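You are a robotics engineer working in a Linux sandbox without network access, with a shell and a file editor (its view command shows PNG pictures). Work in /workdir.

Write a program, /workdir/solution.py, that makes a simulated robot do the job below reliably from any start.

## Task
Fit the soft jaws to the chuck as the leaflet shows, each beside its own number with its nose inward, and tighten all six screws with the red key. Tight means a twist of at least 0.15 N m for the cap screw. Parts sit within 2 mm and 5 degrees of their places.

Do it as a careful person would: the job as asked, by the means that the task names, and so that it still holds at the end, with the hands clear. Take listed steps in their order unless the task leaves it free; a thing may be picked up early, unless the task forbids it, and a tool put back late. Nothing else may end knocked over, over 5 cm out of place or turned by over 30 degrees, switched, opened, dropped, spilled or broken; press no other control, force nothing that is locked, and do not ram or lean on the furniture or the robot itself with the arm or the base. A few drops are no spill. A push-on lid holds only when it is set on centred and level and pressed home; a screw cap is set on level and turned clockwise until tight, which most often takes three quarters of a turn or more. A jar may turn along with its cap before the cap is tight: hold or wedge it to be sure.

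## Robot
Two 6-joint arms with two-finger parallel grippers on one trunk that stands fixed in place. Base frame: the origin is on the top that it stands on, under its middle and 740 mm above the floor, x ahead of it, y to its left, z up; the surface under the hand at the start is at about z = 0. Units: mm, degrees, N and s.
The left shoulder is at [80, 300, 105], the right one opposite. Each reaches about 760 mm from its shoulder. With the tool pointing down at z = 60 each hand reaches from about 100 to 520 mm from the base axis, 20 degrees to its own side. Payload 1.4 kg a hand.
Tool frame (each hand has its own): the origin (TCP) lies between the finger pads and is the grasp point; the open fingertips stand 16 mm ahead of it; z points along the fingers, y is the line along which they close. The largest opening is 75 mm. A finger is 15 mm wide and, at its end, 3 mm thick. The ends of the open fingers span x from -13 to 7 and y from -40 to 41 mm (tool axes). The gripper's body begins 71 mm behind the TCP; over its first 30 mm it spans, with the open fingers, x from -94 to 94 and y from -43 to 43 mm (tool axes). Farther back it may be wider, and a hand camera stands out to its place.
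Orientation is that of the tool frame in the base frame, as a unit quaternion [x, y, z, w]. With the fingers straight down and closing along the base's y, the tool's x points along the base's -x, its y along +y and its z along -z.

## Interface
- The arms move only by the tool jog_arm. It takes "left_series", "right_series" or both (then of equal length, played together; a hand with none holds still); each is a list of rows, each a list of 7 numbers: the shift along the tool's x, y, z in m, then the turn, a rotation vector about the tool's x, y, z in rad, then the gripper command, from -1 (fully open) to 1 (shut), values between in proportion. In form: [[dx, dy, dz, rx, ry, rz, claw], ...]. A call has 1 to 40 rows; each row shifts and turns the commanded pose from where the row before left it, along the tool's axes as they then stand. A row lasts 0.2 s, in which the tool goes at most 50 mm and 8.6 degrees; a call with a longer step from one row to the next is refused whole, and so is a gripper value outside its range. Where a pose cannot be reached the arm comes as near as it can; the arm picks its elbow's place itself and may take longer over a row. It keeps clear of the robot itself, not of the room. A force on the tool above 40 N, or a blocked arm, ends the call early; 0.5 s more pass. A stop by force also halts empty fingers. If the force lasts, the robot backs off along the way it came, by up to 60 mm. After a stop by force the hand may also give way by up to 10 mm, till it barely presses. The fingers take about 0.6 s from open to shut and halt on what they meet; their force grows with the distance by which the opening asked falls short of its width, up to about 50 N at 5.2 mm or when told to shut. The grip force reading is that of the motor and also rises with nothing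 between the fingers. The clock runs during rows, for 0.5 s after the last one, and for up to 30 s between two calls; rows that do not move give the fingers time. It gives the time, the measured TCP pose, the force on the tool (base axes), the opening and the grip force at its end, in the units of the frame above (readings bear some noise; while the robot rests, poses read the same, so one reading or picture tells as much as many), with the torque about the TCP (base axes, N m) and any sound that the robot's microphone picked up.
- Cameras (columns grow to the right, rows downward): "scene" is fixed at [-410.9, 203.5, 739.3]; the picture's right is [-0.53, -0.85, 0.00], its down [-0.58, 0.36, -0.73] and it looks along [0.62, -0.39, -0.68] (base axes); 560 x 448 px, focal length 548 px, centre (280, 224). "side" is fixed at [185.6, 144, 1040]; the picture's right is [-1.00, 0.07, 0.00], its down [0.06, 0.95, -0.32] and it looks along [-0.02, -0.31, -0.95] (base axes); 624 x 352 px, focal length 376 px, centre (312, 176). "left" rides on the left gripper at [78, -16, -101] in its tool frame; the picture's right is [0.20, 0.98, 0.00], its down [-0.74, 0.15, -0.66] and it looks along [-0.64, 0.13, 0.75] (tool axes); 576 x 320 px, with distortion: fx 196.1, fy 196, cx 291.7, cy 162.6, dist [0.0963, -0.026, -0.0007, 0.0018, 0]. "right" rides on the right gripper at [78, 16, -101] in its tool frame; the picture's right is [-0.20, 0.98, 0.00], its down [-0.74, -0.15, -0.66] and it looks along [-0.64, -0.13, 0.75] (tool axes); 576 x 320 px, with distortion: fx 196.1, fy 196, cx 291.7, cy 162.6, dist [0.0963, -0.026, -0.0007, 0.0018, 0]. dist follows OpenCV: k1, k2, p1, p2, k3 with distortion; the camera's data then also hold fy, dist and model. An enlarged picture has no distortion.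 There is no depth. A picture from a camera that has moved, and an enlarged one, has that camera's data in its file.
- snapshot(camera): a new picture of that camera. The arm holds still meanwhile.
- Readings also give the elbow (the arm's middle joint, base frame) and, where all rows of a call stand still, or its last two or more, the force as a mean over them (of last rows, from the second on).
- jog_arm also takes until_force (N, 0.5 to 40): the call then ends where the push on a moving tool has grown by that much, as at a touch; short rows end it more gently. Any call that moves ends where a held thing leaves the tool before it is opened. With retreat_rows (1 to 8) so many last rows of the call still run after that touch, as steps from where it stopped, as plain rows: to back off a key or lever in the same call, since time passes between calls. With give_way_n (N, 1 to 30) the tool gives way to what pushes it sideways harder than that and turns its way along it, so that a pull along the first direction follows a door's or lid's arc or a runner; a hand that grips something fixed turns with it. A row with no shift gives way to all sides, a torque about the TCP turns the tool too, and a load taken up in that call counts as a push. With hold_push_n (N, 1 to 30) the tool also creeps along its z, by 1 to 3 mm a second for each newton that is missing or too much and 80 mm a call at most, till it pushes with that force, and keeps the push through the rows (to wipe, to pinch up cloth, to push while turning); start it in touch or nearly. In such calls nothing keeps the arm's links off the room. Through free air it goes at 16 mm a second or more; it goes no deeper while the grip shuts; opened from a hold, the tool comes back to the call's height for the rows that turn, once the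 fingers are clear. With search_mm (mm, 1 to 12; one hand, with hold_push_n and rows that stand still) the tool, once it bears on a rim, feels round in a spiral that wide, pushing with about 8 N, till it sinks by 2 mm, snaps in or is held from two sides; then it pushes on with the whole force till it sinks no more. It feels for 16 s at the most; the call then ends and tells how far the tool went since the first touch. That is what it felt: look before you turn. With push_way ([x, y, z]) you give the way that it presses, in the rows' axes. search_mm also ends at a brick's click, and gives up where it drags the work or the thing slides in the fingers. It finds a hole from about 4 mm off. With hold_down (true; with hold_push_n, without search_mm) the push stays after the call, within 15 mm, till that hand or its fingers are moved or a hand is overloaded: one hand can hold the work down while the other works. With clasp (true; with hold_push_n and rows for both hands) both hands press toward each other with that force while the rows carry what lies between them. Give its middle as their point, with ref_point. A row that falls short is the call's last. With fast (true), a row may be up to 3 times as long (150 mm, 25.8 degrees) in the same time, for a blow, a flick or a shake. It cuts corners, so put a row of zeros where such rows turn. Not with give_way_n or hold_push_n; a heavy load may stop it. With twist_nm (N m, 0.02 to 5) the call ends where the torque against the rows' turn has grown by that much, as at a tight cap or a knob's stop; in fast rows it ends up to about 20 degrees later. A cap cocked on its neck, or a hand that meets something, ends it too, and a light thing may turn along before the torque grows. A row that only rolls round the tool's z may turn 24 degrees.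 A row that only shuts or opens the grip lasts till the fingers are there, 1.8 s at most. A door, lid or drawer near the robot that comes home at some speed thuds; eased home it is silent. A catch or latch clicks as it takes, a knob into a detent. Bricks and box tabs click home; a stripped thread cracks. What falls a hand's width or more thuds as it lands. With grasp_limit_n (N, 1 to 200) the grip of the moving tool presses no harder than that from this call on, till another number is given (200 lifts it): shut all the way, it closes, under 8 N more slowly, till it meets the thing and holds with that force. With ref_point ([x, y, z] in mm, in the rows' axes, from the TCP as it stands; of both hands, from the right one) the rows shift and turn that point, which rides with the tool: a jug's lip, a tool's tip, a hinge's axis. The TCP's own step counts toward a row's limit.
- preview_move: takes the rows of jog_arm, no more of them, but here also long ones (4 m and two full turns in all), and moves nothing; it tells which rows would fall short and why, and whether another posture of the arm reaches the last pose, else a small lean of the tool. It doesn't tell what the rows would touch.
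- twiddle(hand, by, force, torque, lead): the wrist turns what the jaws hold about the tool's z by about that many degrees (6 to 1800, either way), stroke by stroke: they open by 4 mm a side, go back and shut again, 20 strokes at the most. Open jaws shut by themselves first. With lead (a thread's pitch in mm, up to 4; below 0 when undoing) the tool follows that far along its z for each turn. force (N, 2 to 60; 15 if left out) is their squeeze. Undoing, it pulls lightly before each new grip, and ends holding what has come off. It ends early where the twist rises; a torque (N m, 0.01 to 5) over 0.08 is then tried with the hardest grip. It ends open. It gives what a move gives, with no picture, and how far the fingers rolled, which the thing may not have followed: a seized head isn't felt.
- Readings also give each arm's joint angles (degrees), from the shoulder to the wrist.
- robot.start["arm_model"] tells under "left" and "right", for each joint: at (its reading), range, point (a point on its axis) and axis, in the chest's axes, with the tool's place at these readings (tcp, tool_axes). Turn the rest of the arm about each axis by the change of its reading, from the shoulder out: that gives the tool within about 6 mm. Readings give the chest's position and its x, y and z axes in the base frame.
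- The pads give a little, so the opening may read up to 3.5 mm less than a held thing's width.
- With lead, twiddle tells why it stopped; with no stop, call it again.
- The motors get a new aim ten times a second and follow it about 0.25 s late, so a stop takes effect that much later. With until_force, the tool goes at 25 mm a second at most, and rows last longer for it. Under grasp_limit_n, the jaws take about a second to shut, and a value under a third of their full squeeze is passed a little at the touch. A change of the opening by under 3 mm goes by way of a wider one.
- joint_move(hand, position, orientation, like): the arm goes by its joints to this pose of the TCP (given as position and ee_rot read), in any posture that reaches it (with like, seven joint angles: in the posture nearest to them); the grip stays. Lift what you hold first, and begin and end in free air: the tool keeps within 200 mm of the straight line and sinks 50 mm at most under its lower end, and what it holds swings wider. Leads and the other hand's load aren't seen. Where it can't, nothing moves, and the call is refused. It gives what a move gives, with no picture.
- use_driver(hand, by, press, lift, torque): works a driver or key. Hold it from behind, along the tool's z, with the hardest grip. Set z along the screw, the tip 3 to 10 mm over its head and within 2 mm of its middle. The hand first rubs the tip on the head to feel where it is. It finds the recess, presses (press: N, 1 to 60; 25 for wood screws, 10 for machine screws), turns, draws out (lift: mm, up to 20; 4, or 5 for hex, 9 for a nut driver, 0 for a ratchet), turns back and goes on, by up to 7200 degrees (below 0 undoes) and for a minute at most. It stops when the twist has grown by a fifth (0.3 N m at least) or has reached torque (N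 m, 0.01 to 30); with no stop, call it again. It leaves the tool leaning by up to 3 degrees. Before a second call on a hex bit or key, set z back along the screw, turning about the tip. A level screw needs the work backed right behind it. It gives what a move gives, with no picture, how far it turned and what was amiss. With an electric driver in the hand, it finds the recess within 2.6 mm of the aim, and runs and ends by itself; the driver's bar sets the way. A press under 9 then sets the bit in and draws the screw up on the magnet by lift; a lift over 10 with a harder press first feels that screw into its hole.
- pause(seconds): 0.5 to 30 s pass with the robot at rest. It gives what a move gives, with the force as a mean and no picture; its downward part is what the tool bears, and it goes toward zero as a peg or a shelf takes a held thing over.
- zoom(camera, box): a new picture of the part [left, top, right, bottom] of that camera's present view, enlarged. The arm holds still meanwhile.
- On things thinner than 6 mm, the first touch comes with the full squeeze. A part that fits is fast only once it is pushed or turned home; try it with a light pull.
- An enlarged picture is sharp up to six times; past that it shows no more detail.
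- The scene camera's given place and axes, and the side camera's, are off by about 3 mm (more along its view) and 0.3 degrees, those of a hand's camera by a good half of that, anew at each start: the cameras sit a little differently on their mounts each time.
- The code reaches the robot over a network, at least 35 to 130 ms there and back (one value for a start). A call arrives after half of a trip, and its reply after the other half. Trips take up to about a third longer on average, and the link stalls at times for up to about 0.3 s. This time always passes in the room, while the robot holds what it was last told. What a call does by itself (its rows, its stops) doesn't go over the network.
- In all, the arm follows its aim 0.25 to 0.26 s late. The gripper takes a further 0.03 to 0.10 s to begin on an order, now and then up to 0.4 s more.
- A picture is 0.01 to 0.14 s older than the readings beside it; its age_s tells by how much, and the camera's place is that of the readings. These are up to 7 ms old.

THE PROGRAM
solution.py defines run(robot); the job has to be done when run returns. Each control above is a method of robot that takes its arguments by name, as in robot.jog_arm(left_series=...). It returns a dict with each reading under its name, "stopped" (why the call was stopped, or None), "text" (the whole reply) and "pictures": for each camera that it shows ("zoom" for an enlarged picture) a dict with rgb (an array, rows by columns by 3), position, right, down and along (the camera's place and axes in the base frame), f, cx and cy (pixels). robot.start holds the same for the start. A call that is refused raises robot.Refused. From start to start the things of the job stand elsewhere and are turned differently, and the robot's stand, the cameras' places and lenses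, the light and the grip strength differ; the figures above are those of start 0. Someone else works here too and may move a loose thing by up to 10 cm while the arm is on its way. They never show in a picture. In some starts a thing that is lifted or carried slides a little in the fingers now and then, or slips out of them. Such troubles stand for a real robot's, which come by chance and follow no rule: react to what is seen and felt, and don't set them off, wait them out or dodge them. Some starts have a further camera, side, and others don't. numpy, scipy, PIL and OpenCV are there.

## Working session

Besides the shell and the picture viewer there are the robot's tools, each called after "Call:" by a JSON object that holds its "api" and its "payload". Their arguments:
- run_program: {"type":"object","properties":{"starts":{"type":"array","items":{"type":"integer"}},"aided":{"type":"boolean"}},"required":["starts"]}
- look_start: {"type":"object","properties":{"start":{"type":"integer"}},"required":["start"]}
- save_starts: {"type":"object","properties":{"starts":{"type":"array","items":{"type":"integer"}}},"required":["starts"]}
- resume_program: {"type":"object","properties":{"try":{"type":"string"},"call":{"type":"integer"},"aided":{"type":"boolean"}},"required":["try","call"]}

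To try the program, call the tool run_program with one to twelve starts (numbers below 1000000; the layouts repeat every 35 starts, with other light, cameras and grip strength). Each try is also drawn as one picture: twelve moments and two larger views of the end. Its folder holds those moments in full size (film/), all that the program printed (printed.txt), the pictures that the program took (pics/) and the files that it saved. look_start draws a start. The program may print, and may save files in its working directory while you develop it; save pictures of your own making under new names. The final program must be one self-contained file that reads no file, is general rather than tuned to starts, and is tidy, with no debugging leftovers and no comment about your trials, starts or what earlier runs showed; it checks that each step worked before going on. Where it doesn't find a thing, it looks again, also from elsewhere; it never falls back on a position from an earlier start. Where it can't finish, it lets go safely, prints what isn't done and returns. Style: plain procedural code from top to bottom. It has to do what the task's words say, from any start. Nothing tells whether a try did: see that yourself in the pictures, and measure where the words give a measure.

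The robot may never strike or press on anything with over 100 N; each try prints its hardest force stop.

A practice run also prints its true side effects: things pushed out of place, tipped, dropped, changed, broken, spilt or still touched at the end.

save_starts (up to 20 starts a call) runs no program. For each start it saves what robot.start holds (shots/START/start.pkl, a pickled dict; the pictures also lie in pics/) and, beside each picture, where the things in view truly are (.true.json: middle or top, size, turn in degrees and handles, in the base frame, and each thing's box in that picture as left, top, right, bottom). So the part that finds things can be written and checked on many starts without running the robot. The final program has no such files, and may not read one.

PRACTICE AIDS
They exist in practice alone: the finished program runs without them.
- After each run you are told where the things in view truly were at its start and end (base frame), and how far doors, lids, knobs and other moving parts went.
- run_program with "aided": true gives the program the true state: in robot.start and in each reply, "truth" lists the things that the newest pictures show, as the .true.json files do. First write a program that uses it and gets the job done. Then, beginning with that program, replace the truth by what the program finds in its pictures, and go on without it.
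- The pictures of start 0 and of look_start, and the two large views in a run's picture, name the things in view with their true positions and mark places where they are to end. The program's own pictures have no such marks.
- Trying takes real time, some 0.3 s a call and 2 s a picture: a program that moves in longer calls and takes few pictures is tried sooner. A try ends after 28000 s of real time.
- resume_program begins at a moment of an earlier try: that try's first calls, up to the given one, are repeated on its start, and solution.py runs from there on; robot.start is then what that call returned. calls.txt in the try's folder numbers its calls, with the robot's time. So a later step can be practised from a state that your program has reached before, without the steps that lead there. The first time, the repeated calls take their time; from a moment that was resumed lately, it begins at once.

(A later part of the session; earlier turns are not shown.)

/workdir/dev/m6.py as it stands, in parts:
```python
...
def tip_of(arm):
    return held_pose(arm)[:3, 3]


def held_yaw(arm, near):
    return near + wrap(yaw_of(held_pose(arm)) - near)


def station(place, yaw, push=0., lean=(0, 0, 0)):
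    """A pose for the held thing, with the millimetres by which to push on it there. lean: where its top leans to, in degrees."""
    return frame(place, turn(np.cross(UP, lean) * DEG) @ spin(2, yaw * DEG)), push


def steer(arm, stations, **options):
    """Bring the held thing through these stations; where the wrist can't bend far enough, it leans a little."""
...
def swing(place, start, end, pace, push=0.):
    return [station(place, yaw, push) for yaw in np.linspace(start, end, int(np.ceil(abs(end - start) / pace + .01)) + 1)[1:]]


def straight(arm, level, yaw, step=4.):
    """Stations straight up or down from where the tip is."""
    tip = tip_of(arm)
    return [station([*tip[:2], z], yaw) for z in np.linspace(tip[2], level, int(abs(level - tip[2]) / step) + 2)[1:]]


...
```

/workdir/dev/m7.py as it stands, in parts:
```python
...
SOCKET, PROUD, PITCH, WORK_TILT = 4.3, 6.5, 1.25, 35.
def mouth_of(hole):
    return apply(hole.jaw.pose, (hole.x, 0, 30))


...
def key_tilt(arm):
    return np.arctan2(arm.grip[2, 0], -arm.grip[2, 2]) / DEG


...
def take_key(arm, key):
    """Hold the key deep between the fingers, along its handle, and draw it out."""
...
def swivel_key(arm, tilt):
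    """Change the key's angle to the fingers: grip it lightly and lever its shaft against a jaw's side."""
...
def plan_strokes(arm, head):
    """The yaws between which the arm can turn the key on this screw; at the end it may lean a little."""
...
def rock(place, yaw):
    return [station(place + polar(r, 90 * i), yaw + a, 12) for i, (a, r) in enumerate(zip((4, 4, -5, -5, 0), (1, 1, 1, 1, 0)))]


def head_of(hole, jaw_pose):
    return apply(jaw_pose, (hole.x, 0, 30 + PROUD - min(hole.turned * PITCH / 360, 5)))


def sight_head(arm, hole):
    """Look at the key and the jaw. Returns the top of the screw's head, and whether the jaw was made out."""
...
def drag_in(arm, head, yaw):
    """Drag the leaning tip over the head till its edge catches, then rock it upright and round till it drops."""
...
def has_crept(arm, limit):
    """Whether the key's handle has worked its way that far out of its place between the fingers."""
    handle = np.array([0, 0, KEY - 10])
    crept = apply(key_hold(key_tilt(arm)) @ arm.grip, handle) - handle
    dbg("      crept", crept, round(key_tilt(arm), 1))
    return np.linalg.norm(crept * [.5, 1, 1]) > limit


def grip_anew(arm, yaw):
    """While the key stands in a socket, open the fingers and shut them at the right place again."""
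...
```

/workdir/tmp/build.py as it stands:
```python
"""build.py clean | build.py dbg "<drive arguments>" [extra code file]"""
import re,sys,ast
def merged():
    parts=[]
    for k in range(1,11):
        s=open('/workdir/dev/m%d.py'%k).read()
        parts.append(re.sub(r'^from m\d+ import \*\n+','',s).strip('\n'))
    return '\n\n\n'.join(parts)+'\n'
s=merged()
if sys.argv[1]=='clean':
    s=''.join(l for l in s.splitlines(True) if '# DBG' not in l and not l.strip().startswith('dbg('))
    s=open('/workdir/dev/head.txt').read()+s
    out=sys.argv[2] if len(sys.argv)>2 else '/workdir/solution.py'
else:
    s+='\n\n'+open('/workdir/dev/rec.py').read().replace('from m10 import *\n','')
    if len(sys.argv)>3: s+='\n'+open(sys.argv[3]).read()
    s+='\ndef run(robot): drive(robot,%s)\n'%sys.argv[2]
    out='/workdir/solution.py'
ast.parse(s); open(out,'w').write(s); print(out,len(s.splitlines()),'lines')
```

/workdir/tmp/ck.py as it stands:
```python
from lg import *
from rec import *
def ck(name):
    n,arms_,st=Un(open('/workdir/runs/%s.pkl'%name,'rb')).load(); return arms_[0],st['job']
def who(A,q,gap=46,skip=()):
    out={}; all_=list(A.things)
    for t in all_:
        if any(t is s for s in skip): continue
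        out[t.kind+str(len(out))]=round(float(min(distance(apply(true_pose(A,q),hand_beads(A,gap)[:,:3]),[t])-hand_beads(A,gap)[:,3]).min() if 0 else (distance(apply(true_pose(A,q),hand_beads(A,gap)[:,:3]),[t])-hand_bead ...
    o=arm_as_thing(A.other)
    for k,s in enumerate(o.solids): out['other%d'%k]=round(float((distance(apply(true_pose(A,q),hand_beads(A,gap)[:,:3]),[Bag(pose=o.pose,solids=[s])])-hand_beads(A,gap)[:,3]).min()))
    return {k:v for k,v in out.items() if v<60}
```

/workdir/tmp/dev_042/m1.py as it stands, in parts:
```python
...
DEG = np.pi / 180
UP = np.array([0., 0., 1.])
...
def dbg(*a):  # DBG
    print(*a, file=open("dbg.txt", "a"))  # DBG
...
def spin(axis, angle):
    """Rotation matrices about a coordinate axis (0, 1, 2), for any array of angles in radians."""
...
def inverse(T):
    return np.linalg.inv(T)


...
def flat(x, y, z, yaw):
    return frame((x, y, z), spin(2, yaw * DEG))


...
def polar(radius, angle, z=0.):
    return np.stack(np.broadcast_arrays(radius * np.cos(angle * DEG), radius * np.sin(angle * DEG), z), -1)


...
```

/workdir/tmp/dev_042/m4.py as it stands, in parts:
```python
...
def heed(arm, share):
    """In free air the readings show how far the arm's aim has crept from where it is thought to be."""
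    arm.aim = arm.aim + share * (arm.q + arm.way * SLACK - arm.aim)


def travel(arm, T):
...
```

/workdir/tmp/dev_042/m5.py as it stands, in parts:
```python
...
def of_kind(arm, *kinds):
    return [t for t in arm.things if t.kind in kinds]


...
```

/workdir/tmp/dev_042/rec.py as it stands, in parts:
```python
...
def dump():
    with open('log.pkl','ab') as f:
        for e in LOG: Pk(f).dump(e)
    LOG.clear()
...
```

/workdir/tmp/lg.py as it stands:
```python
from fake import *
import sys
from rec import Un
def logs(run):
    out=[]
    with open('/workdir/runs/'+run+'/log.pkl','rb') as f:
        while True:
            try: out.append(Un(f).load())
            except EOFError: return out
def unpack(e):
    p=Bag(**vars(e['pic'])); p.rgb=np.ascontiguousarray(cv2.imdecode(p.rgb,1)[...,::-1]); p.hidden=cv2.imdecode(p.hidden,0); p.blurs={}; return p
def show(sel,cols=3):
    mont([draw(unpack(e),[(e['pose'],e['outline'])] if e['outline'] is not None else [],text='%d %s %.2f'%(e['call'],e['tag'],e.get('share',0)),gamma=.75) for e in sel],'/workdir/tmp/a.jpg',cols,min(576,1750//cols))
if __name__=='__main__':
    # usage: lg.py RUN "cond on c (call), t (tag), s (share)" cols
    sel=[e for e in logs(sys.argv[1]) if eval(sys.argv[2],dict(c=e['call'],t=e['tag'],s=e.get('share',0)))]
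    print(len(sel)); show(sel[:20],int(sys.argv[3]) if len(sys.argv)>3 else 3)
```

```bash
cd /workdir; wc runs/046_start106/dbg.txt; grep -v -e '^      key' -e '^      jaw' -e '^      crept' runs/046_start106/dbg.txt | cut -c1-130 | head -260
```

```text
  722  6568 37021 runs/046_start106/dbg.txt
key hover 0.0 55.0 0.9482758620689655 110 [ 5.64  1.28 -2.08 -0.24  0.45 -0.84] [1.27 0.18 0.24 0.11 0.24 0.14]
grasp key 17.3 53.6
in hand 0.72 72 [ 0.9   0.28 -1.42 -0.44  1.98  0.15] gap 17.3
in hand 0.73 73 [ 0.03 -0.16  0.08 -0.16 -0.14  0.11] gap 17.3
in hand 0.97 99 [  4.35   1.01 -16.32   0.35  -2.87   0.37] gap 16.9
swivel 2.0 35.0 30.606771030178137
plan strokes 120 -0.31381784239624944
plan strokes 70 14.815172770780475
   entry 0 0 [ 0.69 -0.39 -0.48] [-0.76 -2.28 -5.16] -1
grasp key 17.3 53.2
   stroke 69 [-0.48  0.25 -0.47] 0 0.02 False
   entry 0 0 [ 0.52 -0.26  0.02] [ 0.21 -0.55 -4.9 ] 0
   stroke 129 [-0.16  0.46  0.03] 0 0.05 False
   entry 0 0 [-1.39 -0.59  4.81] [-1.63 -0.62  0.2 ] 0
   entry 0 33 [ 1.45 -1.48  2.65] [ 0.05 -0.86 -0.66] -33
   entry 1 0 [-2.01 -0.66  4.79] [-2.29 -0.7  -0.09] 0
   entry 1 33 [-0.58 -1.48  3.96] [-1.68 -0.86 -0.09] -33
   entry 2 0 [ 0.79 -0.43  3.45] [ 0.15 -0.44 -1.3 ] 0
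   entry 2 33 [ 1.01 -0.92 -0.56] [ 0.91 -0.42 -5.02] -33
   stroke 166 [-0.1  -0.22  0.23] 0 0.09 False
   entry 0 0 [-1.42 -0.32  4.74] [-1.71 -0.52 -0.16] 0
   entry 0 33 [-0.07 -1.46  3.73] [-1.15 -0.64 -0.43] -33
   entry 1 0 [-1.98 -0.16  4.84] [-1.61  0.97 -0.17] 0
   entry 1 33 [-0.2  -1.19  3.74] [-1.65 -0.41 -0.04] -33
   entry 2 0 [-1.91 -1.23  4.6 ] [-2.73 -0.65  0.06] 0
   entry 2 33 [ 0.87 -0.9   3.31] [-0.12 -0.5  -0.88] -33
   entry 2 66 [ 0.11 -0.65 -0.76] [-0.45  0.37 -3.8 ] -66
grasp key 17.3 52.7
in hand 0.64 58 [ 2.79 -0.21 -3.17 -1.18  1.64 -0.03] gap 17.3
   stroke 166 [0. 0. 0.] 3 -0.0 False
   entry 0 0 [-0.9  -0.15 -0.77] [-1.43 -0.1  -5.44] 0
grasp key 17.1 53.4
in hand 0.67 61 [-9.78  2.01 -9.08  1.3   2.55  1.64] gap 17.1
   stroke 229 [-1.78  2.33 -0.06] 1 0.01 False
   entry 0 0 [ 4.7  -0.87  4.66] [ 4.67 -0.48 -0.05] 0
   entry 1 0 [-1.41 -1.25  4.66] [-1.28 -0.41 -0.57] 0
   entry 1 33 [-1.47 -0.21  4.22] [-1.85  0.32 -0.16] -33
   entry 2 0 [-1.49  0.3   4.3 ] [-1.82  0.24 -0.34] 0
   entry 2 33 [-1.38  1.18  4.52] [-1.4   1.32 -0.46] -34
   entry 2 66 [-0.32  1.62  4.19] [-0.86  1.59 -0.26] -66
   entry 3 0 [-3.24  0.23  4.08] [-3.02  0.98 -0.7 ] 0
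   entry 3 33 [-2.52  1.5   4.13] [-2.41  1.94 -0.84] -33
   entry 3 66 [-1.24  2.2   3.91] [-1.08  2.33 -0.6 ] -66
   entry 4 0 [-3.3   0.14  3.96] [-3.48  0.21 -0.85] 0
   entry 4 33 [-2.38  1.85  4.01] [-2.57  1.54 -0.62] -33
   entry 4 66 [-0.93  2.08  3.69] [-0.87  2.05 -0.59] -66
   entry 5 0 [-1.08 -1.67  3.67] [-1.55 -1.76 -1.05] 0
   entry 5 33 [-1.38 -0.73  3.77] [-1.66 -0.85 -1.09] -33
   entry 5 66 [-1.3  -0.67  3.38] [-1.55 -0.75 -0.77] -66
   entry 6 0 [ 0.23 -0.34  1.23] [-0.21 -0.01 -3.31] 0
grasp key 17.3 53.0
   stroke 300 [-0.33 -0.49 -0.24] 0 0.0 False
   entry 0 0 [-2.11  0.13  3.68] [-2.48 -0.21 -1.28] 0
   entry 0 33 [-1.54 -0.35  3.29] [-2.38 -0.46 -1.1 ] -33
   entry 1 0 [-1.8  -0.37  3.69] [-1.75 -0.17 -1.15] 0
   entry 1 33 [-1.04 -0.89  3.25] [-1.29 -0.47 -0.83] -33
   entry 2 0 [ 0.7  -0.34 -1.27] [-0.04 -0.29 -5.94] 0
   stroke 370 [-0.2   0.32 -0.02] 0 0.08 False
   entry 0 0 [-1.45  0.12  3.71] [-1.86  0.25 -0.94] 0
   entry 0 33 [-0.6  -0.66  3.23] [-1.5  -0.36 -0.77] -33
   entry 1 0 [-2.07  0.16  3.73] [-2.23  0.33 -0.83] 0
   entry 1 33 [-1.1  -0.78  3.34] [-1.74 -0.34 -0.66] -33
   entry 2 0 [-3.24 -0.52  4.47] [-4.08 -0.03 -0.49] -1
   entry 2 33 [ 1.31 -2.11  3.37] [ 0.61 -1.92 -1.17] -33
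   entry 2 66 [-0.07 -0.14 -1.45] [-1.13  0.1  -4.93] -66
grasp key 17.3 52.7
   stroke 370 [0. 0. 0.] 4 0.03 False
   entry 0 0 [-1.91 -0.04  3.71] [-2.07  0.03 -1.12] 0
   entry 0 33 [-1.86 -0.23  3.3 ] [-2.21 -0.16 -0.79] -33
   entry 0 66 [-2.41  0.06  3.25] [-2.43 -0.08 -0.66] -66
   entry 1 0 [ 0.21 -0.29 -0.9 ] [-0.44 -0.46 -5.61] 0
   stroke 433 [0.21 0.73 0.03] 0 0.06 False
   entry 0 0 [-1.72  0.53  3.9 ] [-2.09  0.85 -0.96] 0
   entry 0 33 [ 1.   -1.13  2.18] [-0.05 -0.89 -1.62] -33
   entry 1 0 [ 0.3  -0.23 -0.84] [-0.27 -0.25 -5.87] 0
   stroke 494 [ 0.09  0.96 -0.19] 0 0.05 False
   entry 0 0 [ 0.23 -0.29 -0.77] [-0.01 -0.46 -5.68] 0
   stroke 554 [-0.15  0.86 -0.06] 1 0.05 False
   entry 0 0 [-1.94 -1.45  3.96] [-1.77 -1.58 -1.04] 0
   entry 0 33 [-0.1  -2.26  2.91] [-0.78 -1.74 -0.95] -33
   entry 1 0 [-1.96 -1.67  3.96] [-1.6  -0.57 -0.87] 0
   entry 1 33 [-0.98 -1.89  3.39] [-1.47 -1.09 -0.77] -33
   entry 2 0 [-1.44 -0.54  3.62] [-1.52 -0.6  -1.02] 0
   entry 2 33 [ 0.72 -0.77  2.5 ] [-0.03 -0.51 -2.18] -33
   entry 2 66 [ 0.19 -1.07 -1.69] [-0.47 -0.63 -5.43] -66
   stroke 554 [0. 0. 0.] 4 -0.04 False
   entry 0 0 [-2.42  0.    3.67] [-2.49  0.15 -1.43] 0
   entry 0 33 [-1.51 -0.54  3.52] [-1.71  0.06 -1.13] -33
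   entry 0 66 [-2.21 -0.3   3.22] [-2.5  -0.27 -1.21] -66
   entry 1 0 [-3.06  0.25  3.71] [-3.79 -0.28 -1.57] 0
   entry 1 33 [-2.38  0.29  3.6 ] [-2.91 -0.12 -1.33] -33
   entry 1 66 [-2.75  0.94  3.2 ] [-3.3   0.77 -1.  ] -66
   entry 2 0 [-2.4  -1.36  3.81] [-2.44 -1.06 -1.11] 0
   entry 2 33 [-1.03 -0.92  3.53] [-1.14 -0.82 -0.83] -33
   entry 2 66 [-1.58 -0.55  3.08] [-1.99 -0.22 -0.59] -66
   entry 3 0 [ 0.06 -0.32 -0.72] [-0.09 -0.54 -5.26] 0
   stroke 623 [-0.27  1.35 -0.24] 1 0.02 False
   entry 0 0 [-2.05 -0.3   3.87] [-2.23 -0.26 -1.05] 0
   entry 0 33 [-1.95 -0.23  3.46] [-2.45 -0.03 -0.83] -33
   entry 1 0 [-1.69 -0.18  3.85] [-1.69 -0.26 -0.7 ] 0
   entry 1 33 [-1.26 -0.73  3.44] [-1.62 -0.38 -0.78] -33
   entry 2 0 [ 0.09 -0.33 -0.75] [ 0.04  0.   -5.65] 0
   stroke 692 [-0.13  0.92 -0.12] 0 0.06 False
   entry 0 0 [-1.64 -0.22  3.86] [-2.11 -0.82 -0.9 ] 0
   entry 0 33 [-0.9  -1.    3.41] [-1.43 -1.01 -0.68] -33
   entry 1 0 [ 0.23 -0.28 -0.72] [-0.1  -0.35 -5.64] 0
   stroke 752 [-0.21  0.84  0.08] 1 0.05 False
   entry 0 0 [-1.58 -1.22  4.06] [-1.68 -0.82 -0.88] 0
   entry 0 33 [ 1.17 -1.26  2.06] [ 0.27 -0.62 -1.79] -33
   entry 1 0 [ 0.22 -0.3  -0.7 ] [-0.28 -0.69 -5.69] 0
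   stroke 812 [-0.18  0.79 -0.29] 0 0.05 False
   entry 0 0 [ 0.18 -0.27 -0.7 ] [-0.68 -1.18 -5.6 ] 0
   stroke 872 [-0.02  1.08 -0.07] 0 0.06 False
   entry 0 0 [ 0.04 -0.26 -0.61] [-0.19 -0.37 -5.16] 0
   stroke 932 [-0.37  1.03 -0.47] 1 0.02 False
   entry 0 0 [-1.99  0.06  3.97] [-2.4   0.31 -0.69] 0
   entry 0 33 [-1.76 -0.05  3.33] [-2.77 -0.27 -0.55] -33
   entry 1 0 [-0.07 -0.25 -0.66] [-0.36 -0.44 -5.28] 0
   stroke 992 [0.04 1.16 0.19] 0 0.01 False
   entry 0 0 [ 0.35 -0.25 -0.99] [-0.02 -0.13 -5.54] 0
   stroke 1052 [ 0.04  0.56 -0.06] 1 0.04 False
in hand 0.96 88 [-0.61 -0.37 -7.22 -0.15  0.75 -0.43] gap 17.1
   entry 0 0 [-2.35 -0.37  4.05] [-2.67 -0.41 -0.8 ] 0
   entry 0 33 [ 1.2  -1.26  1.78] [-0.19 -0.86 -1.84] -32
   entry 1 0 [-0.21 -0.21 -0.75] [-0.82 -0.24 -5.25] 0
grasp key 17.3 52.8
   stroke 1113 [ 0.64 -1.18 -0.1 ] 0 0.03 False
   entry 0 0 [-1.25 -0.35  3.78] [-1.57 -0.36 -0.95] 0
   entry 0 33 [-0.76 -1.08  3.39] [-1.32 -0.85 -0.85] -33
   entry 1 0 [-1.64 -0.91  3.68] [-1.88 -1.   -0.99] 0
   entry 1 33 [-1.35 -1.1   3.46] [-1.39 -0.51 -1.2 ] -33
   entry 2 0 [-1.91 -0.64  3.58] [-1.82  0.21 -1.07] 0
   entry 2 33 [-0.9  -1.05  3.42] [-1.31 -0.62 -1.01] -33
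   entry 2 66 [-1.36 -1.12  3.07] [-1.97 -0.63 -0.56] -66
   entry 3 0 [ 0.78 -0.32 -1.08] [ 0.23 -0.24 -5.59] 0
   stroke 1182 [0.12 0.3  0.08] 1 0.04 False
   entry 0 0 [-1.53 -0.29  3.78] [-1.91 -0.09 -0.94] 0
   entry 0 33 [-0.88 -0.59  3.39] [-1.4  -0.21 -0.83] -33
   entry 1 0 [ 0.64 -0.34 -0.52] [ 0.56  0.34 -5.04] 0
STOP stopped in row 4 (right hand): the torque grew by the amount asked; the commanded pose is now the measured one 17.3 [28.69 -0
   stroke 1202 [ 0.32  0.78 -0.22] 42 -0.03 True
   wring 3 0.27
   wring 6 0.32
   wring 9 0.41
== step 17 call 1090 at 967 s cpu 37 sim 1440
plan strokes 120 6.679904265995245
   entry 0 0 [-1.93 -1.17  4.31] [-2.63 -1.17 -0.49] 0
   entry 0 33 [ 0.63 -0.76  3.29] [ 0.39 -1.   -1.69] -33
   entry 0 66 [ 0.39 -1.41  3.25] [ 0.43 -1.37 -1.46] -66
   entry 1 0 [-1.24 -1.79  4.41] [-1.26 -1.44 -0.05] 0
   entry 1 33 [ 0.79 -0.87  3.11] [ 0.58 -0.65 -1.19] -33
   entry 1 66 [ 0.42 -1.4  -0.68] [ 0.69 -1.11 -4.69] -66
   stroke 54 [-0.83  0.35  0.24] 0 0.05 False
   entry 0 0 [ 1.34 -0.38 -0.64] [ 0.63 -0.2  -4.94] 0
   stroke 174 [ 0.28 -0.6   0.36] 0 0.02 False
   entry 0 0 [-1.98 -1.32  4.31] [-2.08 -0.7  -0.31] 0
   entry 0 33 [-0.61 -1.47  3.99] [-1.15 -1.18 -0.61] -33
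   entry 0 66 [ 0.29 -1.3   2.75] [-0.16 -1.36 -1.7 ] -66
in hand 1.0 89 [-0.82 -0.91 -4.65 -0.41  3.54 -0.4 ] gap 17.1
   entry 1 0 [-2.85 -2.76  4.52] [-3.31 -2.98 -0.35] -1
   entry 2 0 [ 1.33 -0.4   3.12] [-0.52 -0.62 -1.98] 0
   entry 2 33 [ 0.61 -0.64 -0.77] [-1.22 -0.89 -5.54] -33
grasp key 17.3 52.7
   stroke 261 [-0.21  1.06  0.6 ] 0 0.05 False
   entry 0 0 [ 1.74 -0.43 -0.5 ] [ 0.57 -0.13 -4.74] 0
grasp key 17.3 53.4
   stroke 382 [ 1.29 -2.68 -0.32] 0 0.04 False
   entry 0 0 [-1.68 -0.76  4.04] [-0.93 -0.15 -0.46] 0
   entry 0 33 [-0.59 -0.72  3.91] [-1.07 -1.02 -1.06] -33
   entry 0 66 [-0.65 -0.42  3.9 ] [-1.19 -0.06 -0.7 ] -66
   entry 1 0 [-2.   -1.32  4.12] [-2.59 -1.2  -0.65] 0
   entry 1 33 [-0.65 -1.02  4.15] [-0.88 -1.23 -0.71] -33
   entry 1 66 [ 0.33 -1.1  -0.86] [-0.34 -1.07 -5.28] -66
   stroke 436 [-0.29  0.21  0.29] 0 -0.03 False
   entry 0 0 [ 0.92 -0.2  -0.47] [ 1.04 -1.24 -5.98] 0
   stroke 556 [ 0.55  0.21 -0.07] 0 0.04 False
   entry 0 0 [-2.54 -1.14  4.02] [-2.44 -0.88 -1.01] -1
   entry 0 33 [-0.84 -1.23  3.88] [-1.18 -1.56 -0.66] -33
   entry 0 66 [ 0.36 -1.2  -0.95] [ 0.07 -1.08 -5.33] -66
   stroke 609 [-0.57  0.66  0.15] 0 0.06 False
   entry 0 0 [-2.18 -1.3   3.91] [-1.64 -0.53 -0.67] -1
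   entry 0 33 [-1.16 -0.92  3.87] [-0.11 -0.09 -0.72] -33
   entry 0 66 [-0.25 -0.69  3.42] [-0.72 -0.63 -1.03] -66
   entry 1 0 [-1.17 -0.88  3.81] [-1.79 -0.75 -0.58] 0
   entry 1 33 [-0.77 -0.68  3.76] [-1.19 -0.7  -0.98] -33
   entry 1 66 [ 0.42 -1.2  -1.19] [-0.06 -1.05 -5.48] -66
   stroke 663 [-0.38  0.69  0.16] 0 0.09 False
   entry 0 0 [ 1.15 -0.36 -1.24] [ 0.78 -0.28 -5.96] 0
   stroke 783 [ 0.84 -0.38  0.35] 0 0.01 False
   entry 0 0 [-2.16 -0.53  3.64] [-2.68 -1.06 -0.27] -1
   entry 0 33 [-0.87 -0.44  3.67] [-1.13 -1.27 -0.36] -33
   entry 0 66 [ 0.45 -1.38 -0.2 ] [ 0.98 -1.46 -4.18] -66
   stroke 837 [ 0.37 -1.29 -0.67] 0 0.06 False
   entry 0 0 [-2.16 -0.81  3.9 ] [-2.1  -0.99 -1.33] 0
   entry 0 33 [-1.46 -0.67  3.79] [-1.44 -0.83 -0.98] -33
   entry 0 66 [-1.2  -1.39  3.57] [-1.03 -1.5  -1.01] -66
   entry 1 0 [-3.17 -1.35  3.71] [-4.03 -1.36 -0.87] 0
   entry 1 33 [-1.27 -0.72  3.69] [-1.71 -0.98 -1.  ] -33
   entry 1 66 [-0.82 -1.12  3.44] [-1.48 -1.23 -0.95] -66
   entry 2 0 [-1.74 -0.44  3.6 ] [-2.11 -0.4  -1.01] 0
   entry 2 33 [-1.3   0.    3.49] [-1.48  0.04 -1.21] -33
   entry 2 66 [-1.33 -0.5   3.34] [-1.64 -0.54 -1.1 ] -66
   entry 3 0 [ 0.94 -0.32 -1.21] [-0.09 -0.56 -5.98] 0
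   stroke 957 [ 0.37 -0.04  0.25] 1 0.03 False
   entry 0 0 [-2.06 -0.72  3.7 ] [-2.26 -0.7  -0.82] 0
   entry 0 33 [-1.12 -0.54  3.37] [-1.16 -0.34 -1.07] -33
   entry 0 66 [ 0.41 -1.37 -0.04] [ 0.13 -1.27 -3.95] -66
   stroke 1011 [-1.02  0.52 -1.3 ] 0 0.02 False
   entry 0 0 [ 0.51 -0.21 -0.89] [ 0.12 -0.43 -5.58] 0
   stroke 1131 [-0.01  0.56  0.02] 0 0.04 False
   entry 0 0 [ 1.14 -0.39 -1.32] [ 0.28 -0.28 -5.76] 0
STOP stopped in row 4 (right hand): the torque grew by the amount asked; the commanded pose is now the measured one 17.3 [ 23.24  
   stroke 1147 [0.4  1.21 0.12] 105 -0.01 True
   wring 3 0.15
   wring 6 0.33
   wring 9 0.41
== step 18 call 1389 at 1434 s cpu 55 sim 1847
```

```bash
cd /workdir; grep -l search_mm runs/*/trace.txt runs/*/calls.txt 2>/dev/null | head; grep -n "^#5[0-1][0-9] " runs/046_start106/trace.txt | cut -c1-110; sed -n '/^#505 /,/^#509 /p' runs/046_start106/trace.txt | cut -c1-160 | grep -v "^left" | head -60
```

```text
906:#500 zoom {'camera': 'right', 'box': [204, 0, 350, 81]}
908:#501 jog_arm {'right_series': 3}
929:#502 jog_arm {'right_series': 20}
950:#503 zoom {'camera': 'right', 'box': [207, 105, 368, 194]}
952:#504 zoom {'camera': 'right', 'box': [204, 0, 350, 81]}
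954:#505 jog_arm {'right_series': 7, 'twist_nm': 0.25}
975:#506 jog_arm {'right_series': 6}
996:#507 zoom {'camera': 'right', 'box': [207, 105, 368, 194]}
998:#508 zoom {'camera': 'right', 'box': [213, 2, 349, 78]}
1000:#509 jog_arm {'right_series': 5, 'twist_nm': 0.25}
1021:#510 jog_arm {'right_series': 12}
1042:#511 zoom {'camera': 'right', 'box': [207, 105, 368, 194]}
1044:#512 zoom {'camera': 'right', 'box': [206, 0, 352, 81]}
1046:#513 jog_arm {'right_series': 3}
1067:#514 jog_arm {'right_series': 20}
1088:#515 zoom {'camera': 'right', 'box': [207, 104, 368, 194]}
1090:#516 zoom {'camera': 'right', 'box': [206, 0, 351, 81]}
1092:#517 jog_arm {'right_series': 7, 'twist_nm': 0.25}
1113:#518 jog_arm {'right_series': 6}
1134:#519 zoom {'camera': 'right', 'box': [207, 104, 368, 194]}
#505 jog_arm {'right_series': 7, 'twist_nm': 0.25}
time: 723.0
right_position: [375.3, -122.3, 185.3]
right_ee_rot: [-0.277, 0.917, 0.082, 0.275]
right_ft_force: [3.1, 1.4, 0.9]
right_moment: [0.05, -0.07, 0.03]
right_finger_gap: 17.3
right_grip_force: 53.7
right_joint angles: [28.7, -0.5, 0.0, 94.9, 52.3, 87.4, -4.1]
right_elbow: [75.1, -292.0, 369.0]
right joints allow a turn about the tool's z of: [120.0, -120.0]
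chest position: [0.0, -0.0, 104.9]
chest axes: [[1.0, 0.0, 0.0], [0.0, 1.0, 0.0], [0.0, 0.0, 1.0]]
#506 jog_arm {'right_series': 6}
time: 724.8
right_position: [375.3, -121.8, 185.0]
right_ee_rot: [-0.278, 0.917, 0.081, 0.275]
right_ft_force: [-1.2, -0.7, -0.8]
right_moment: [0.04, -0.06, -0.02]
right_finger_gap: 17.3
right_grip_force: 53.4
right_joint angles: [28.9, -0.4, 0.0, 94.7, 52.4, 87.6, -4.1]
right_elbow: [75.9, -291.0, 369.1]
right joints allow a turn about the tool's z of: [130.0, -120.0]
chest position: [0.0, -0.0, 104.9]
chest axes: [[1.0, 0.0, 0.0], [0.0, 1.0, 0.0], [0.0, 0.0, 1.0]]
#507 zoom {'camera': 'right', 'box': [207, 105, 368, 194]}

#508 zoom {'camera': 'right', 'box': [213, 2, 349, 78]}

#509 jog_arm {'right_series': 5, 'twist_nm': 0.25}
```

```bash
cd /workdir; ls runs | tr '\n' ' '; cat tmp/fake.py | head -40; ls -t tmp/*.py | head -8; cat tmp/k10.py | head -60
```

```text
002_start1 004_start3 005_start3 006_start5 007_start5 008_start5 009_start5 010_start2 011_start0 011_start11 011_start19 011_start21 011_start22 011_start25 011_start27 011_start8 012_start22 012_start25 012_start5 013_start5 014_start5 015_start5 016_start5 017_start5 018_start5 019_start5 020_start5 021_start5 022_start5 023_start5 024_start5 025_start5 026_start5 027_start5 028_start5 029_start36 029_start46 030_start35 030_start36 030_start46 030_start62 031_start35 032_start35 033_start35 034_start35 035_start35 035_start36 035_start46 035_start62 036_start46 037_start46 038_start46 039_start46 040_start46 041_start43 041_start56 041_start71 041_start97 042_start106 042_start132 042_start38 042_start70 042_start78 042_start91 043_start106 044_start106 045_start106 046_start106 import sys,pickle; sys.path.insert(0,'/workdir/dev')
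from dbg import *
from m5 import *
def arms(s=0):
    r=Bag(start=pickle.load(open(f'/workdir/shots/{s}/start.pkl','rb')))
    A=make_arm(r,'right'); L=make_arm(r,'left'); A.other,L.other=L,A; A.things=L.things=[make_mast()]
    L.q=joints_for(L,frame(np.r_[L.base,0]+polar(170,60,185),facing(60,10)))
    return A,L
tmp/e7.py
tmp/k10.py
tmp/k9.py
tmp/e6.py
tmp/k8.py
tmp/k7.py
tmp/k6.py
tmp/k5.py
from ck import *
A,job=ck('042_start106/s16')
L=[e for e in logs('045_start106') if len(e['tag'])==2 and e['tag'][0]=='c']
ims=[]
for i,hole in zip(range(0,len(L),3),job.holes):
    w,h,t=[unpack(e) for e in L[i:i+3]]; tool=w.pose@inverse(A.mount); out=[]
    for sunk,pics in ((0,[w,h,t]),(0,[w,t]),(0,[h,t]),(0,[w]),(6,[h,t]),(6,[w,t]),(6,[w])):
        key=make_key(L[i]['pose'],sunk)
        f=locate(pics[0],key,[key.pose],4,(5,2,5,1,5,1),False)
        f=fit(pics,f.pose,key.outline,(5,2,5,1,5,1),reaches=(5,3,2.5,2.5))
        out.append('%.2f %s'%(f.share,(inverse(tool)@f.pose)[:3,3].round(1)))
        if len(out)==1: K=make_key(f.pose)
    print(*out,sep=' | '); out=[]
    for p in (t,w):
        p=prepare(p,A.mount)
        for s in of_kind(A,'screw')+[K]: cover_thing(p,s,1.)
        f=locate(p,hole.jaw,[hole.jaw.pose],6,(6,6,6,1.5,1.5,2),False)
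        m=apply(f.pose,(hole.x,0,30)); out.append('%.2f %d %s %s'%(f.share,f.count,(spin(2,-yaw_of(K.pose)*DEG)@(m-mouth_of(hole))).round(1),f.doubt[:3].round(1)))
        if p is t: ims.append(draw(p,[(f.pose,hole.jaw.outline)],gamma=.75))
    print('    jaw',*out,sep=' | ')
mont(ims,'/workdir/tmp/a.jpg',3,576)
```

```bash
cd /workdir; cat > tmp/e8.py <<'EOF'
VAR={'V0':None,
 'V1':dict(x0=-2,P=9,D=14,W=6,F=8,L=8),
 'V2':dict(x0=-2,P=5,D=10,W=4,F=5,L=8),
 'V3':dict(x0=-2,P=14,D=22,W=10,F=12,L=8),
 'V4':dict(x0=-.7,P=9,D=10,W=6,F=6,L=5)}
def rel(arm,head,yaw): return spin(2,-yaw*DEG)@(tip_of(arm)-head)
def try_in(arm,head,yaw,name):
    v=VAR[name]
    if v is None:
        drag_in(arm,head,yaw); return [rel(arm,head,yaw)]
    way,side=polar(1,yaw),polar(1,yaw+90); out=[]
    x0,P,D,W,F,L=(v[k] for k in 'x0 P D W F L'.split())
    steer(arm,[station(head+x0*way+z*UP,yaw,0,lean*way) for z,lean in ((5,L/2),(4,L),(3,L))]); heed(arm,.5); out.append(rel(arm,head,yaw))
    steer(arm,[station(head+x*way,yaw,p,L*way) for x,p in [(x0,3),(x0,P)]+[(x,P) for x in np.linspace(x0,D,6)[1:]]]); out.append(rel(arm,head,yaw))
    steer(arm,[station(head+F*way+W*s*side,yaw+3*a,P,lean*way) for s,a,lean in zip((1,0,-1,0,1,0,-1,0),(0,1,0,-1,0,1,0,-1),np.linspace(L,0,8))]); out.append(rel(arm,head,yaw))
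    steer(arm,rock(head,yaw)); out.append(rel(arm,head,yaw))
    return out
def prep(arm,job):
    take_key(arm,of_kind(arm,'key')[0])
    for _ in range(2):
        if abs(key_tilt(arm)-WORK_TILT)>6: swivel_key(arm,WORK_TILT)
    n=0
    for hole in job.holes[:3]:
        start,end=plan_strokes(arm,head_of(hole,hole.jaw.pose))
        travel(arm,flat(*mouth_of(hole)+24*UP,start)@inverse(arm.grip))
        yaw=start; known=False; fails=0
        for t in range(22):
            now,above=held_yaw(arm,yaw),head_of(hole,hole.jaw.pose)+6*UP
            steer(arm,straight(arm,above[2],now)+swing(above,now,yaw,8)+[station(above,yaw)])
            head=sight_head(arm,hole)[0]
            name=list(VAR)[n%5] if known else 'V1'; n+=known
            out=try_in(arm,head,yaw,name); isin=out[-1][2]<-2.8
            dbg('TRY',name,'known' if known else 'blind',fails,'IN' if isin else '--',*out)
            cur=yaw
            if not isin and (not known or fails>0):
                for turned in (33,66):
                    steer(arm,[station(head+polar(5,90*i),cur-5.5*i,9) for i in range(7)]); cur-=33
                    steer(arm,rock(head,cur)); r=rel(arm,head,yaw); isin=r[2]<-2.8
                    dbg('   turn',turned,'IN' if isin else '--',r)
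                    if isin: break
                known=False
            if isin:
                if has_crept(arm,3) or abs(key_tilt(arm)-WORK_TILT)>5:
                    if cur==start: grip_anew(arm,held_yaw(arm,cur))
                first=held_yaw(arm,cur); goal=start-60 if first>start-55 else first-4
                steer(arm,swing(tip_of(arm),first,goal,7.5,12)); last=held_yaw(arm,cur); hole.turned+=first-last
                yaw=last+60; known=True; fails=0
                if abs(yaw-start)<1.5: start=yaw
            else: fails+=1
        steer(arm,straight(arm,mouth_of(hole)[2]+20,held_yaw(arm,yaw)))
        dump()
EOF
cd tmp && python build.py dbg "resume='042_start106/s16',steps=0,prep=prep" e8.py
```

```text
/workdir/solution.py 2225 lines
```

Call:
{"api": "resume_program", "payload": {"try": "042_start106", "call": 423}}

```text
start 106: the program crashed; ended at 771 s after 119 calls; force stops 0; side effects: none; picture: runs/047_start106/film.png
truly, at the start (base frame, mm): soft jaw middle [199.0, -69.0, 15.0], turned 177.0 degrees; soft jaw middle [184.0, 120.0, 15.0], turned 107.0 degrees; soft jaw middle [295.0, 20.0, 15.0], turned 133.0 degrees; cap screw middle [439.0, -322.0, 16.0], turned -16.0 degrees; cap screw middle [370.0, -396.0, 18.0], turned -167.0 degrees; cap screw middle [433.0, -461.0, 18.0], turned 34.0 degrees; cap screw middle [426.0, -242.0, 18.0], turned -93.0 degrees; cap screw middle [520.0, -286.0, 24.0], turned 45.0 degrees; cap screw middle [646.0, -213.0, 18.0], turned -124.0 degrees; chuck leaflet middle [512.0, 200.0, 133.0], turned -40.0 degrees; t-handle hex key middle [651.0, -368.0, 65.0], turned -45.0 degrees; g clamp middle [233.0, 488.0, 13.0], turned -60.0 degrees
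truly, at the end (base frame, mm): soft jaw middle [383.0, -112.0, 77.0], turned 45.0 degrees; soft jaw middle [305.0, -133.0, 77.0], turned 165.0 degrees; soft jaw middle [362.0, -190.0, 77.0], turned -75.0 degrees; cap screw middle [284.0, -127.0, 81.0], turned -110.0 degrees; cap screw middle [368.0, -211.0, 81.0], turned -150.0 degrees; cap screw middle [380.0, -115.0, 81.0], turned -150.0 degrees; cap screw middle [361.0, -186.0, 81.0], turned -21.0 degrees; cap screw middle [398.0, -97.0, 81.0], turned 93.0 degrees; cap screw middle [309.0, -134.0, 81.0], turned -143.0 degrees; t-handle hex key middle [276.0, -333.0, 9.0], turned -136.0 degrees; g clamp middle [233.0, 488.0, 13.0], turned -60.0 degrees; duct tape middle [-85.0, 820.0, 24.0], turned -45.0 degrees; chuck leaflet middle [512.0, 200.0, 133.0], turned -40.0 degrees
Traceback (most recent call last):
  File "solution.py", line 2225, in run
    def run(robot): drive(robot,resume='042_start106/s16',steps=0,prep=prep)
                    ~~~~~^^^^^^^^^^^^^^^^^^^^^^^^^^^^^^^^^^^^^^^^^^^^^^^^^^^
  File "solution.py", line 2159, in drive
    if prep: prep(A,job)
             ~~~~^^^^^^^
  File "solution.py", line 2216, in prep
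    if cur==start: grip_anew(arm,held_yaw(arm,cur))
                   ~~~~~~~~~^^^^^^^^^^^^^^^^^^^^^^^
  File "solution.py", line 1609, in grip_anew
    close_on(arm, key, pose, (14, 21))
    ~~~~~~~~^^^^^^^^^^^^^^^^^^^^^^^^^^
  File "solution.py", line 1330, in close_on
    lose(arm, thing, "wasn't caught")
    ~~~~^^^^^^^^^^^^^^^^^^^^^^^^^^^^^
  File "solution.py", line 207, in lose
    raise Trouble("the %s %s" % (thing.kind, why))
<run_path>.Trouble: the key wasn't caught
```

```bash
cd /workdir; cut -c1-170 runs/047_start106/dbg.txt
```

```text
key hover 0.0 55.0 0.9565217391304348 110 [ 5.58  1.33 -1.82 -0.31  0.42 -0.75] [1.25 0.17 0.25 0.11 0.24 0.13]
grasp key 17.3 53.6
      key 0.59 44 [ 0.66  0.07 -1.8  -0.36  2.66  0.34] gap 17.3
in hand 0.73 73 [ 1.45 -0.08 -1.64 -0.51  2.    0.31] gap 17.3
      key 0.62 46 [-0.76  0.17 -0.19  0.16  0.52 -0.06] gap 17.3
in hand 0.73 73 [-0.08 -0.12  0.01 -0.11 -0.07  0.06] gap 17.3
      key 0.91 67 [-0.55  0.19 -0.22  0.22  0.82  0.13] gap 17.3
      key 0.97 70 [ 1.49 -0.11 -4.13 -0.26 -2.53 -0.1 ] gap 17.3
swivel 2.0 35.0 32.474986534449755
plan strokes 120 5.384881910296809
      key 0.95 77 [ 1.35 -0.16 -0.36 -0.02 -0.22 -0.07] gap 17.3
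      jaw 0.96 46 [ 0.6   1.01 -0.26]
TRY V1 blind 0 -- [-3.14 -0.56  2.97] [ 2.38  0.03 -2.02] [ 1.44 -0.62 -1.8 ] [ 0.1  -1.24 -2.26]
   turn 33 -- [-0.07 -2.29 -2.23]
   turn 66 IN [-0.74 -2.8  -5.68]
      crept [ 3.12  0.33 -5.84] 32.3
      key 0.98 81 [-0.67  0.07  0.15  0.03  0.11  0.11] gap 17.3
      jaw 0.94 49 [-0.72 -0.07 -0.59]
TRY V0 known 0 -- [-1.9  -0.7  -0.74]
      key 0.99 82 [-0.4   0.02  0.08 -0.03  0.07 -0.03] gap 17.3
      jaw 0.94 48 [ 0.22  1.02 -0.12]
TRY V1 known 1 IN [-1.73 -0.24  2.2 ] [ 1.34  0.32 -4.73] [ 1.42 -0.18 -5.36] [-0.31 -1.15 -5.65]
      crept [ 2.38  0.42 -5.56] 32.4
      key 0.95 78 [ 0.61 -0.04 -0.26  0.02 -0.06 -0.05] gap 17.3
      jaw 0.94 44 [-0.64 -0.28 -0.53]
TRY V2 known 0 IN [-2.24  0.26  4.13] [ 3.24  1.07 -2.19] [ 1.95  0.   -4.36] [ 0.88  0.03 -5.65]
      crept [ 2.87  0.34 -5.84] 32.4
grasp key 17.3 53.1
      key 0.87 76 [ 1.27  0.37  0.29 -0.3   6.21  1.78] gap 17.3
      key 0.86 67 [ 0.21  0.   -0.04  0.04 -0.01  0.03] gap 17.3
      jaw 0.95 36 [ 0.04 -0.44 -1.  ]
TRY V3 known 0 IN [-2.39 -0.74  2.53] [ 5.49  0.96 -3.3 ] [ 4.18 -0.04 -4.57] [ 2.84 -0.27 -4.74]
      crept [11.79  0.5   2.34] 41.1
grasp key 17.3 53.2
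      key 0.56 48 [-8.75  1.66  0.75  0.25  6.58  0.8 ] gap 17.3
in hand 0.77 68 [-2.18 -0.52 -1.37 -0.13  4.3  -1.02] gap 17.3
      key 0.83 67 [-1.5   0.16  0.95  0.25  2.1   0.38] gap 17.3
      key 0.81 62 [-0.86  0.06  0.06  0.    0.14  0.03] gap 17.3
      jaw 0.92 35 [ 0.11 -0.34 -0.97]
TRY V4 known 0 IN [-1.23  0.62  2.39] [ 3.14  0.86 -2.83] [ 1.93 -0.03 -4.35] [ 0.6  -0.23 -4.87]
      crept [7.21 0.31 3.31] 41.5
grasp key 17.3 52.9
      key 0.39 29 [-3.07 -1.08  1.95 -0.25 -0.06 -0.91] gap 17.3
in hand 0.36 32 [-8.07 -7.84 -5.24 -2.   -3.77 -0.44] gap 17.3
      key 0.38 28 [-0.23 -1.31  2.03  0.11  0.98 -0.09] gap 17.3
in hand 0.39 35 [-8.03 -7.85 -5.49 -1.89 -3.61 -0.73] gap 17.3
      key 0.44 33 [ 4.16 -1.75 -0.05 -0.4  -3.49 -0.96] gap 17.3
in hand 0.62 58 [ -1.32   1.9  -11.58   2.38   1.74  -0.06] gap 17.3
      key 0.49 40 [-3.74  0.74 -2.37  0.64  2.96  0.19] gap 17.3
in hand 0.58 55 [-5.02  0.93 -0.48  0.58  2.1   0.97] gap 17.3
      jaw 0.89 40 [-0.14 -0.31 -0.94]
TRY V0 known 0 IN [ -8.27   8.64 -10.72]
      crept [ 0.1  -1.09 -9.26] 38.8
grasp key 0.0 38.7
```

```bash
cd /workdir/tmp; python - <<'EOF'
from lg import *
L=logs('047_start106'); print([(e['call'],e['tag'],round(e.get('share',0),2)) for e in L])
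sel=[e for e in L if e['call']>=480][:20]; show(sel,4)
EOF
```

```text
Traceback (most recent call last):
  File "<stdin>", line 2, in <module>
  File "/workdir/tmp/lg.py", line 6, in logs
    with open('/workdir/runs/'+run+'/log.pkl','rb') as f:
         ~~~~^^^^^^^^^^^^^^^^^^^^^^^^^^^^^^^^^^^^^^
FileNotFoundError: [Errno 2] No such file or directory: '/workdir/runs/047_start106/log.pkl'
```

View /workdir/tmp/a.jpg

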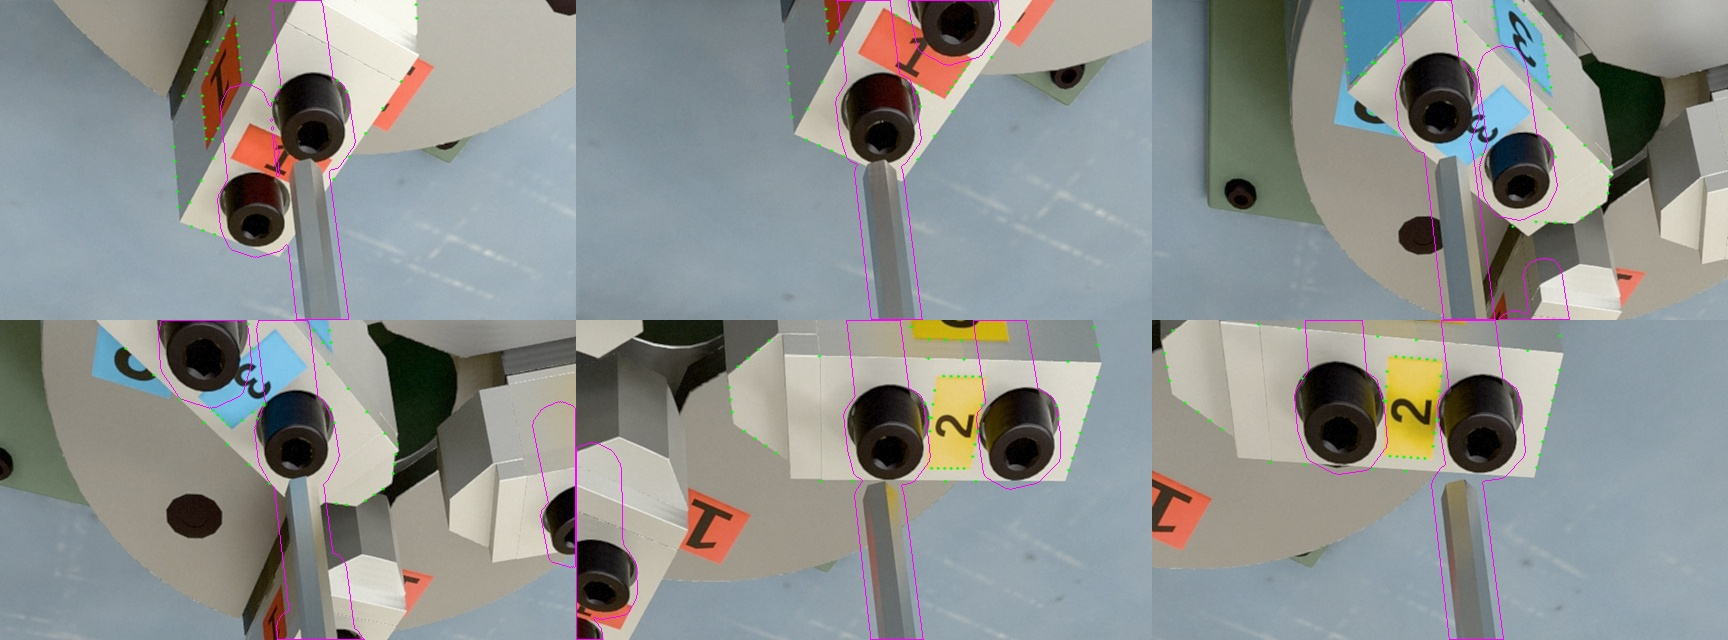

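```bash
cd /workdir/runs/047_start106; ls pics | grep png | tr '\n' ' '; cd /workdir/tmp; python - <<'EOF'
import cv2,glob,numpy as np
fs=sorted(glob.glob('/workdir/runs/047_start106/pics/*zoom.png'))[-24:]
ims=[]
for f in fs:
    im=cv2.resize(cv2.imread(f),(432,240)); cv2.putText(im,f.split('/')[-1][:3],(5,20),0,.7,(255,0,255),2); ims.append(im)
while len(ims)%4: ims.append(0*ims[0])
cv2.imwrite('a.jpg',np.vstack([np.hstack(ims[i:i+4]) for i in range(0,len(ims),4)]))
EOF
```

```text
471_zoom.png 474_zoom.png 478_zoom.png 479_zoom.png 480_zoom.png 481_zoom.png 482_zoom.png 483_zoom.png 485_zoom.png 486_zoom.png 495_zoom.png 496_zoom.png 500_zoom.png 501_zoom.png 512_zoom.png 513_zoom.png 517_zoom.png 518_zoom.png 526_zoom.png 527_zoom.png 537_zoom.png 538_zoom.png 541_zoom.png 542_zoom.png 553_zoom.png 554_zoom.png 555_zoom.png 556_zoom.png 557_zoom.png 560_zoom.png 561_zoom.png 571_zoom.png 572_zoom.png 573_zoom.png 574_zoom.png 575_zoom.png 576_zoom.png 579_zoom.png 580_zoom.png 581_zoom.png 582_zoom.png 583_zoom.png 584_zoom.png 
```

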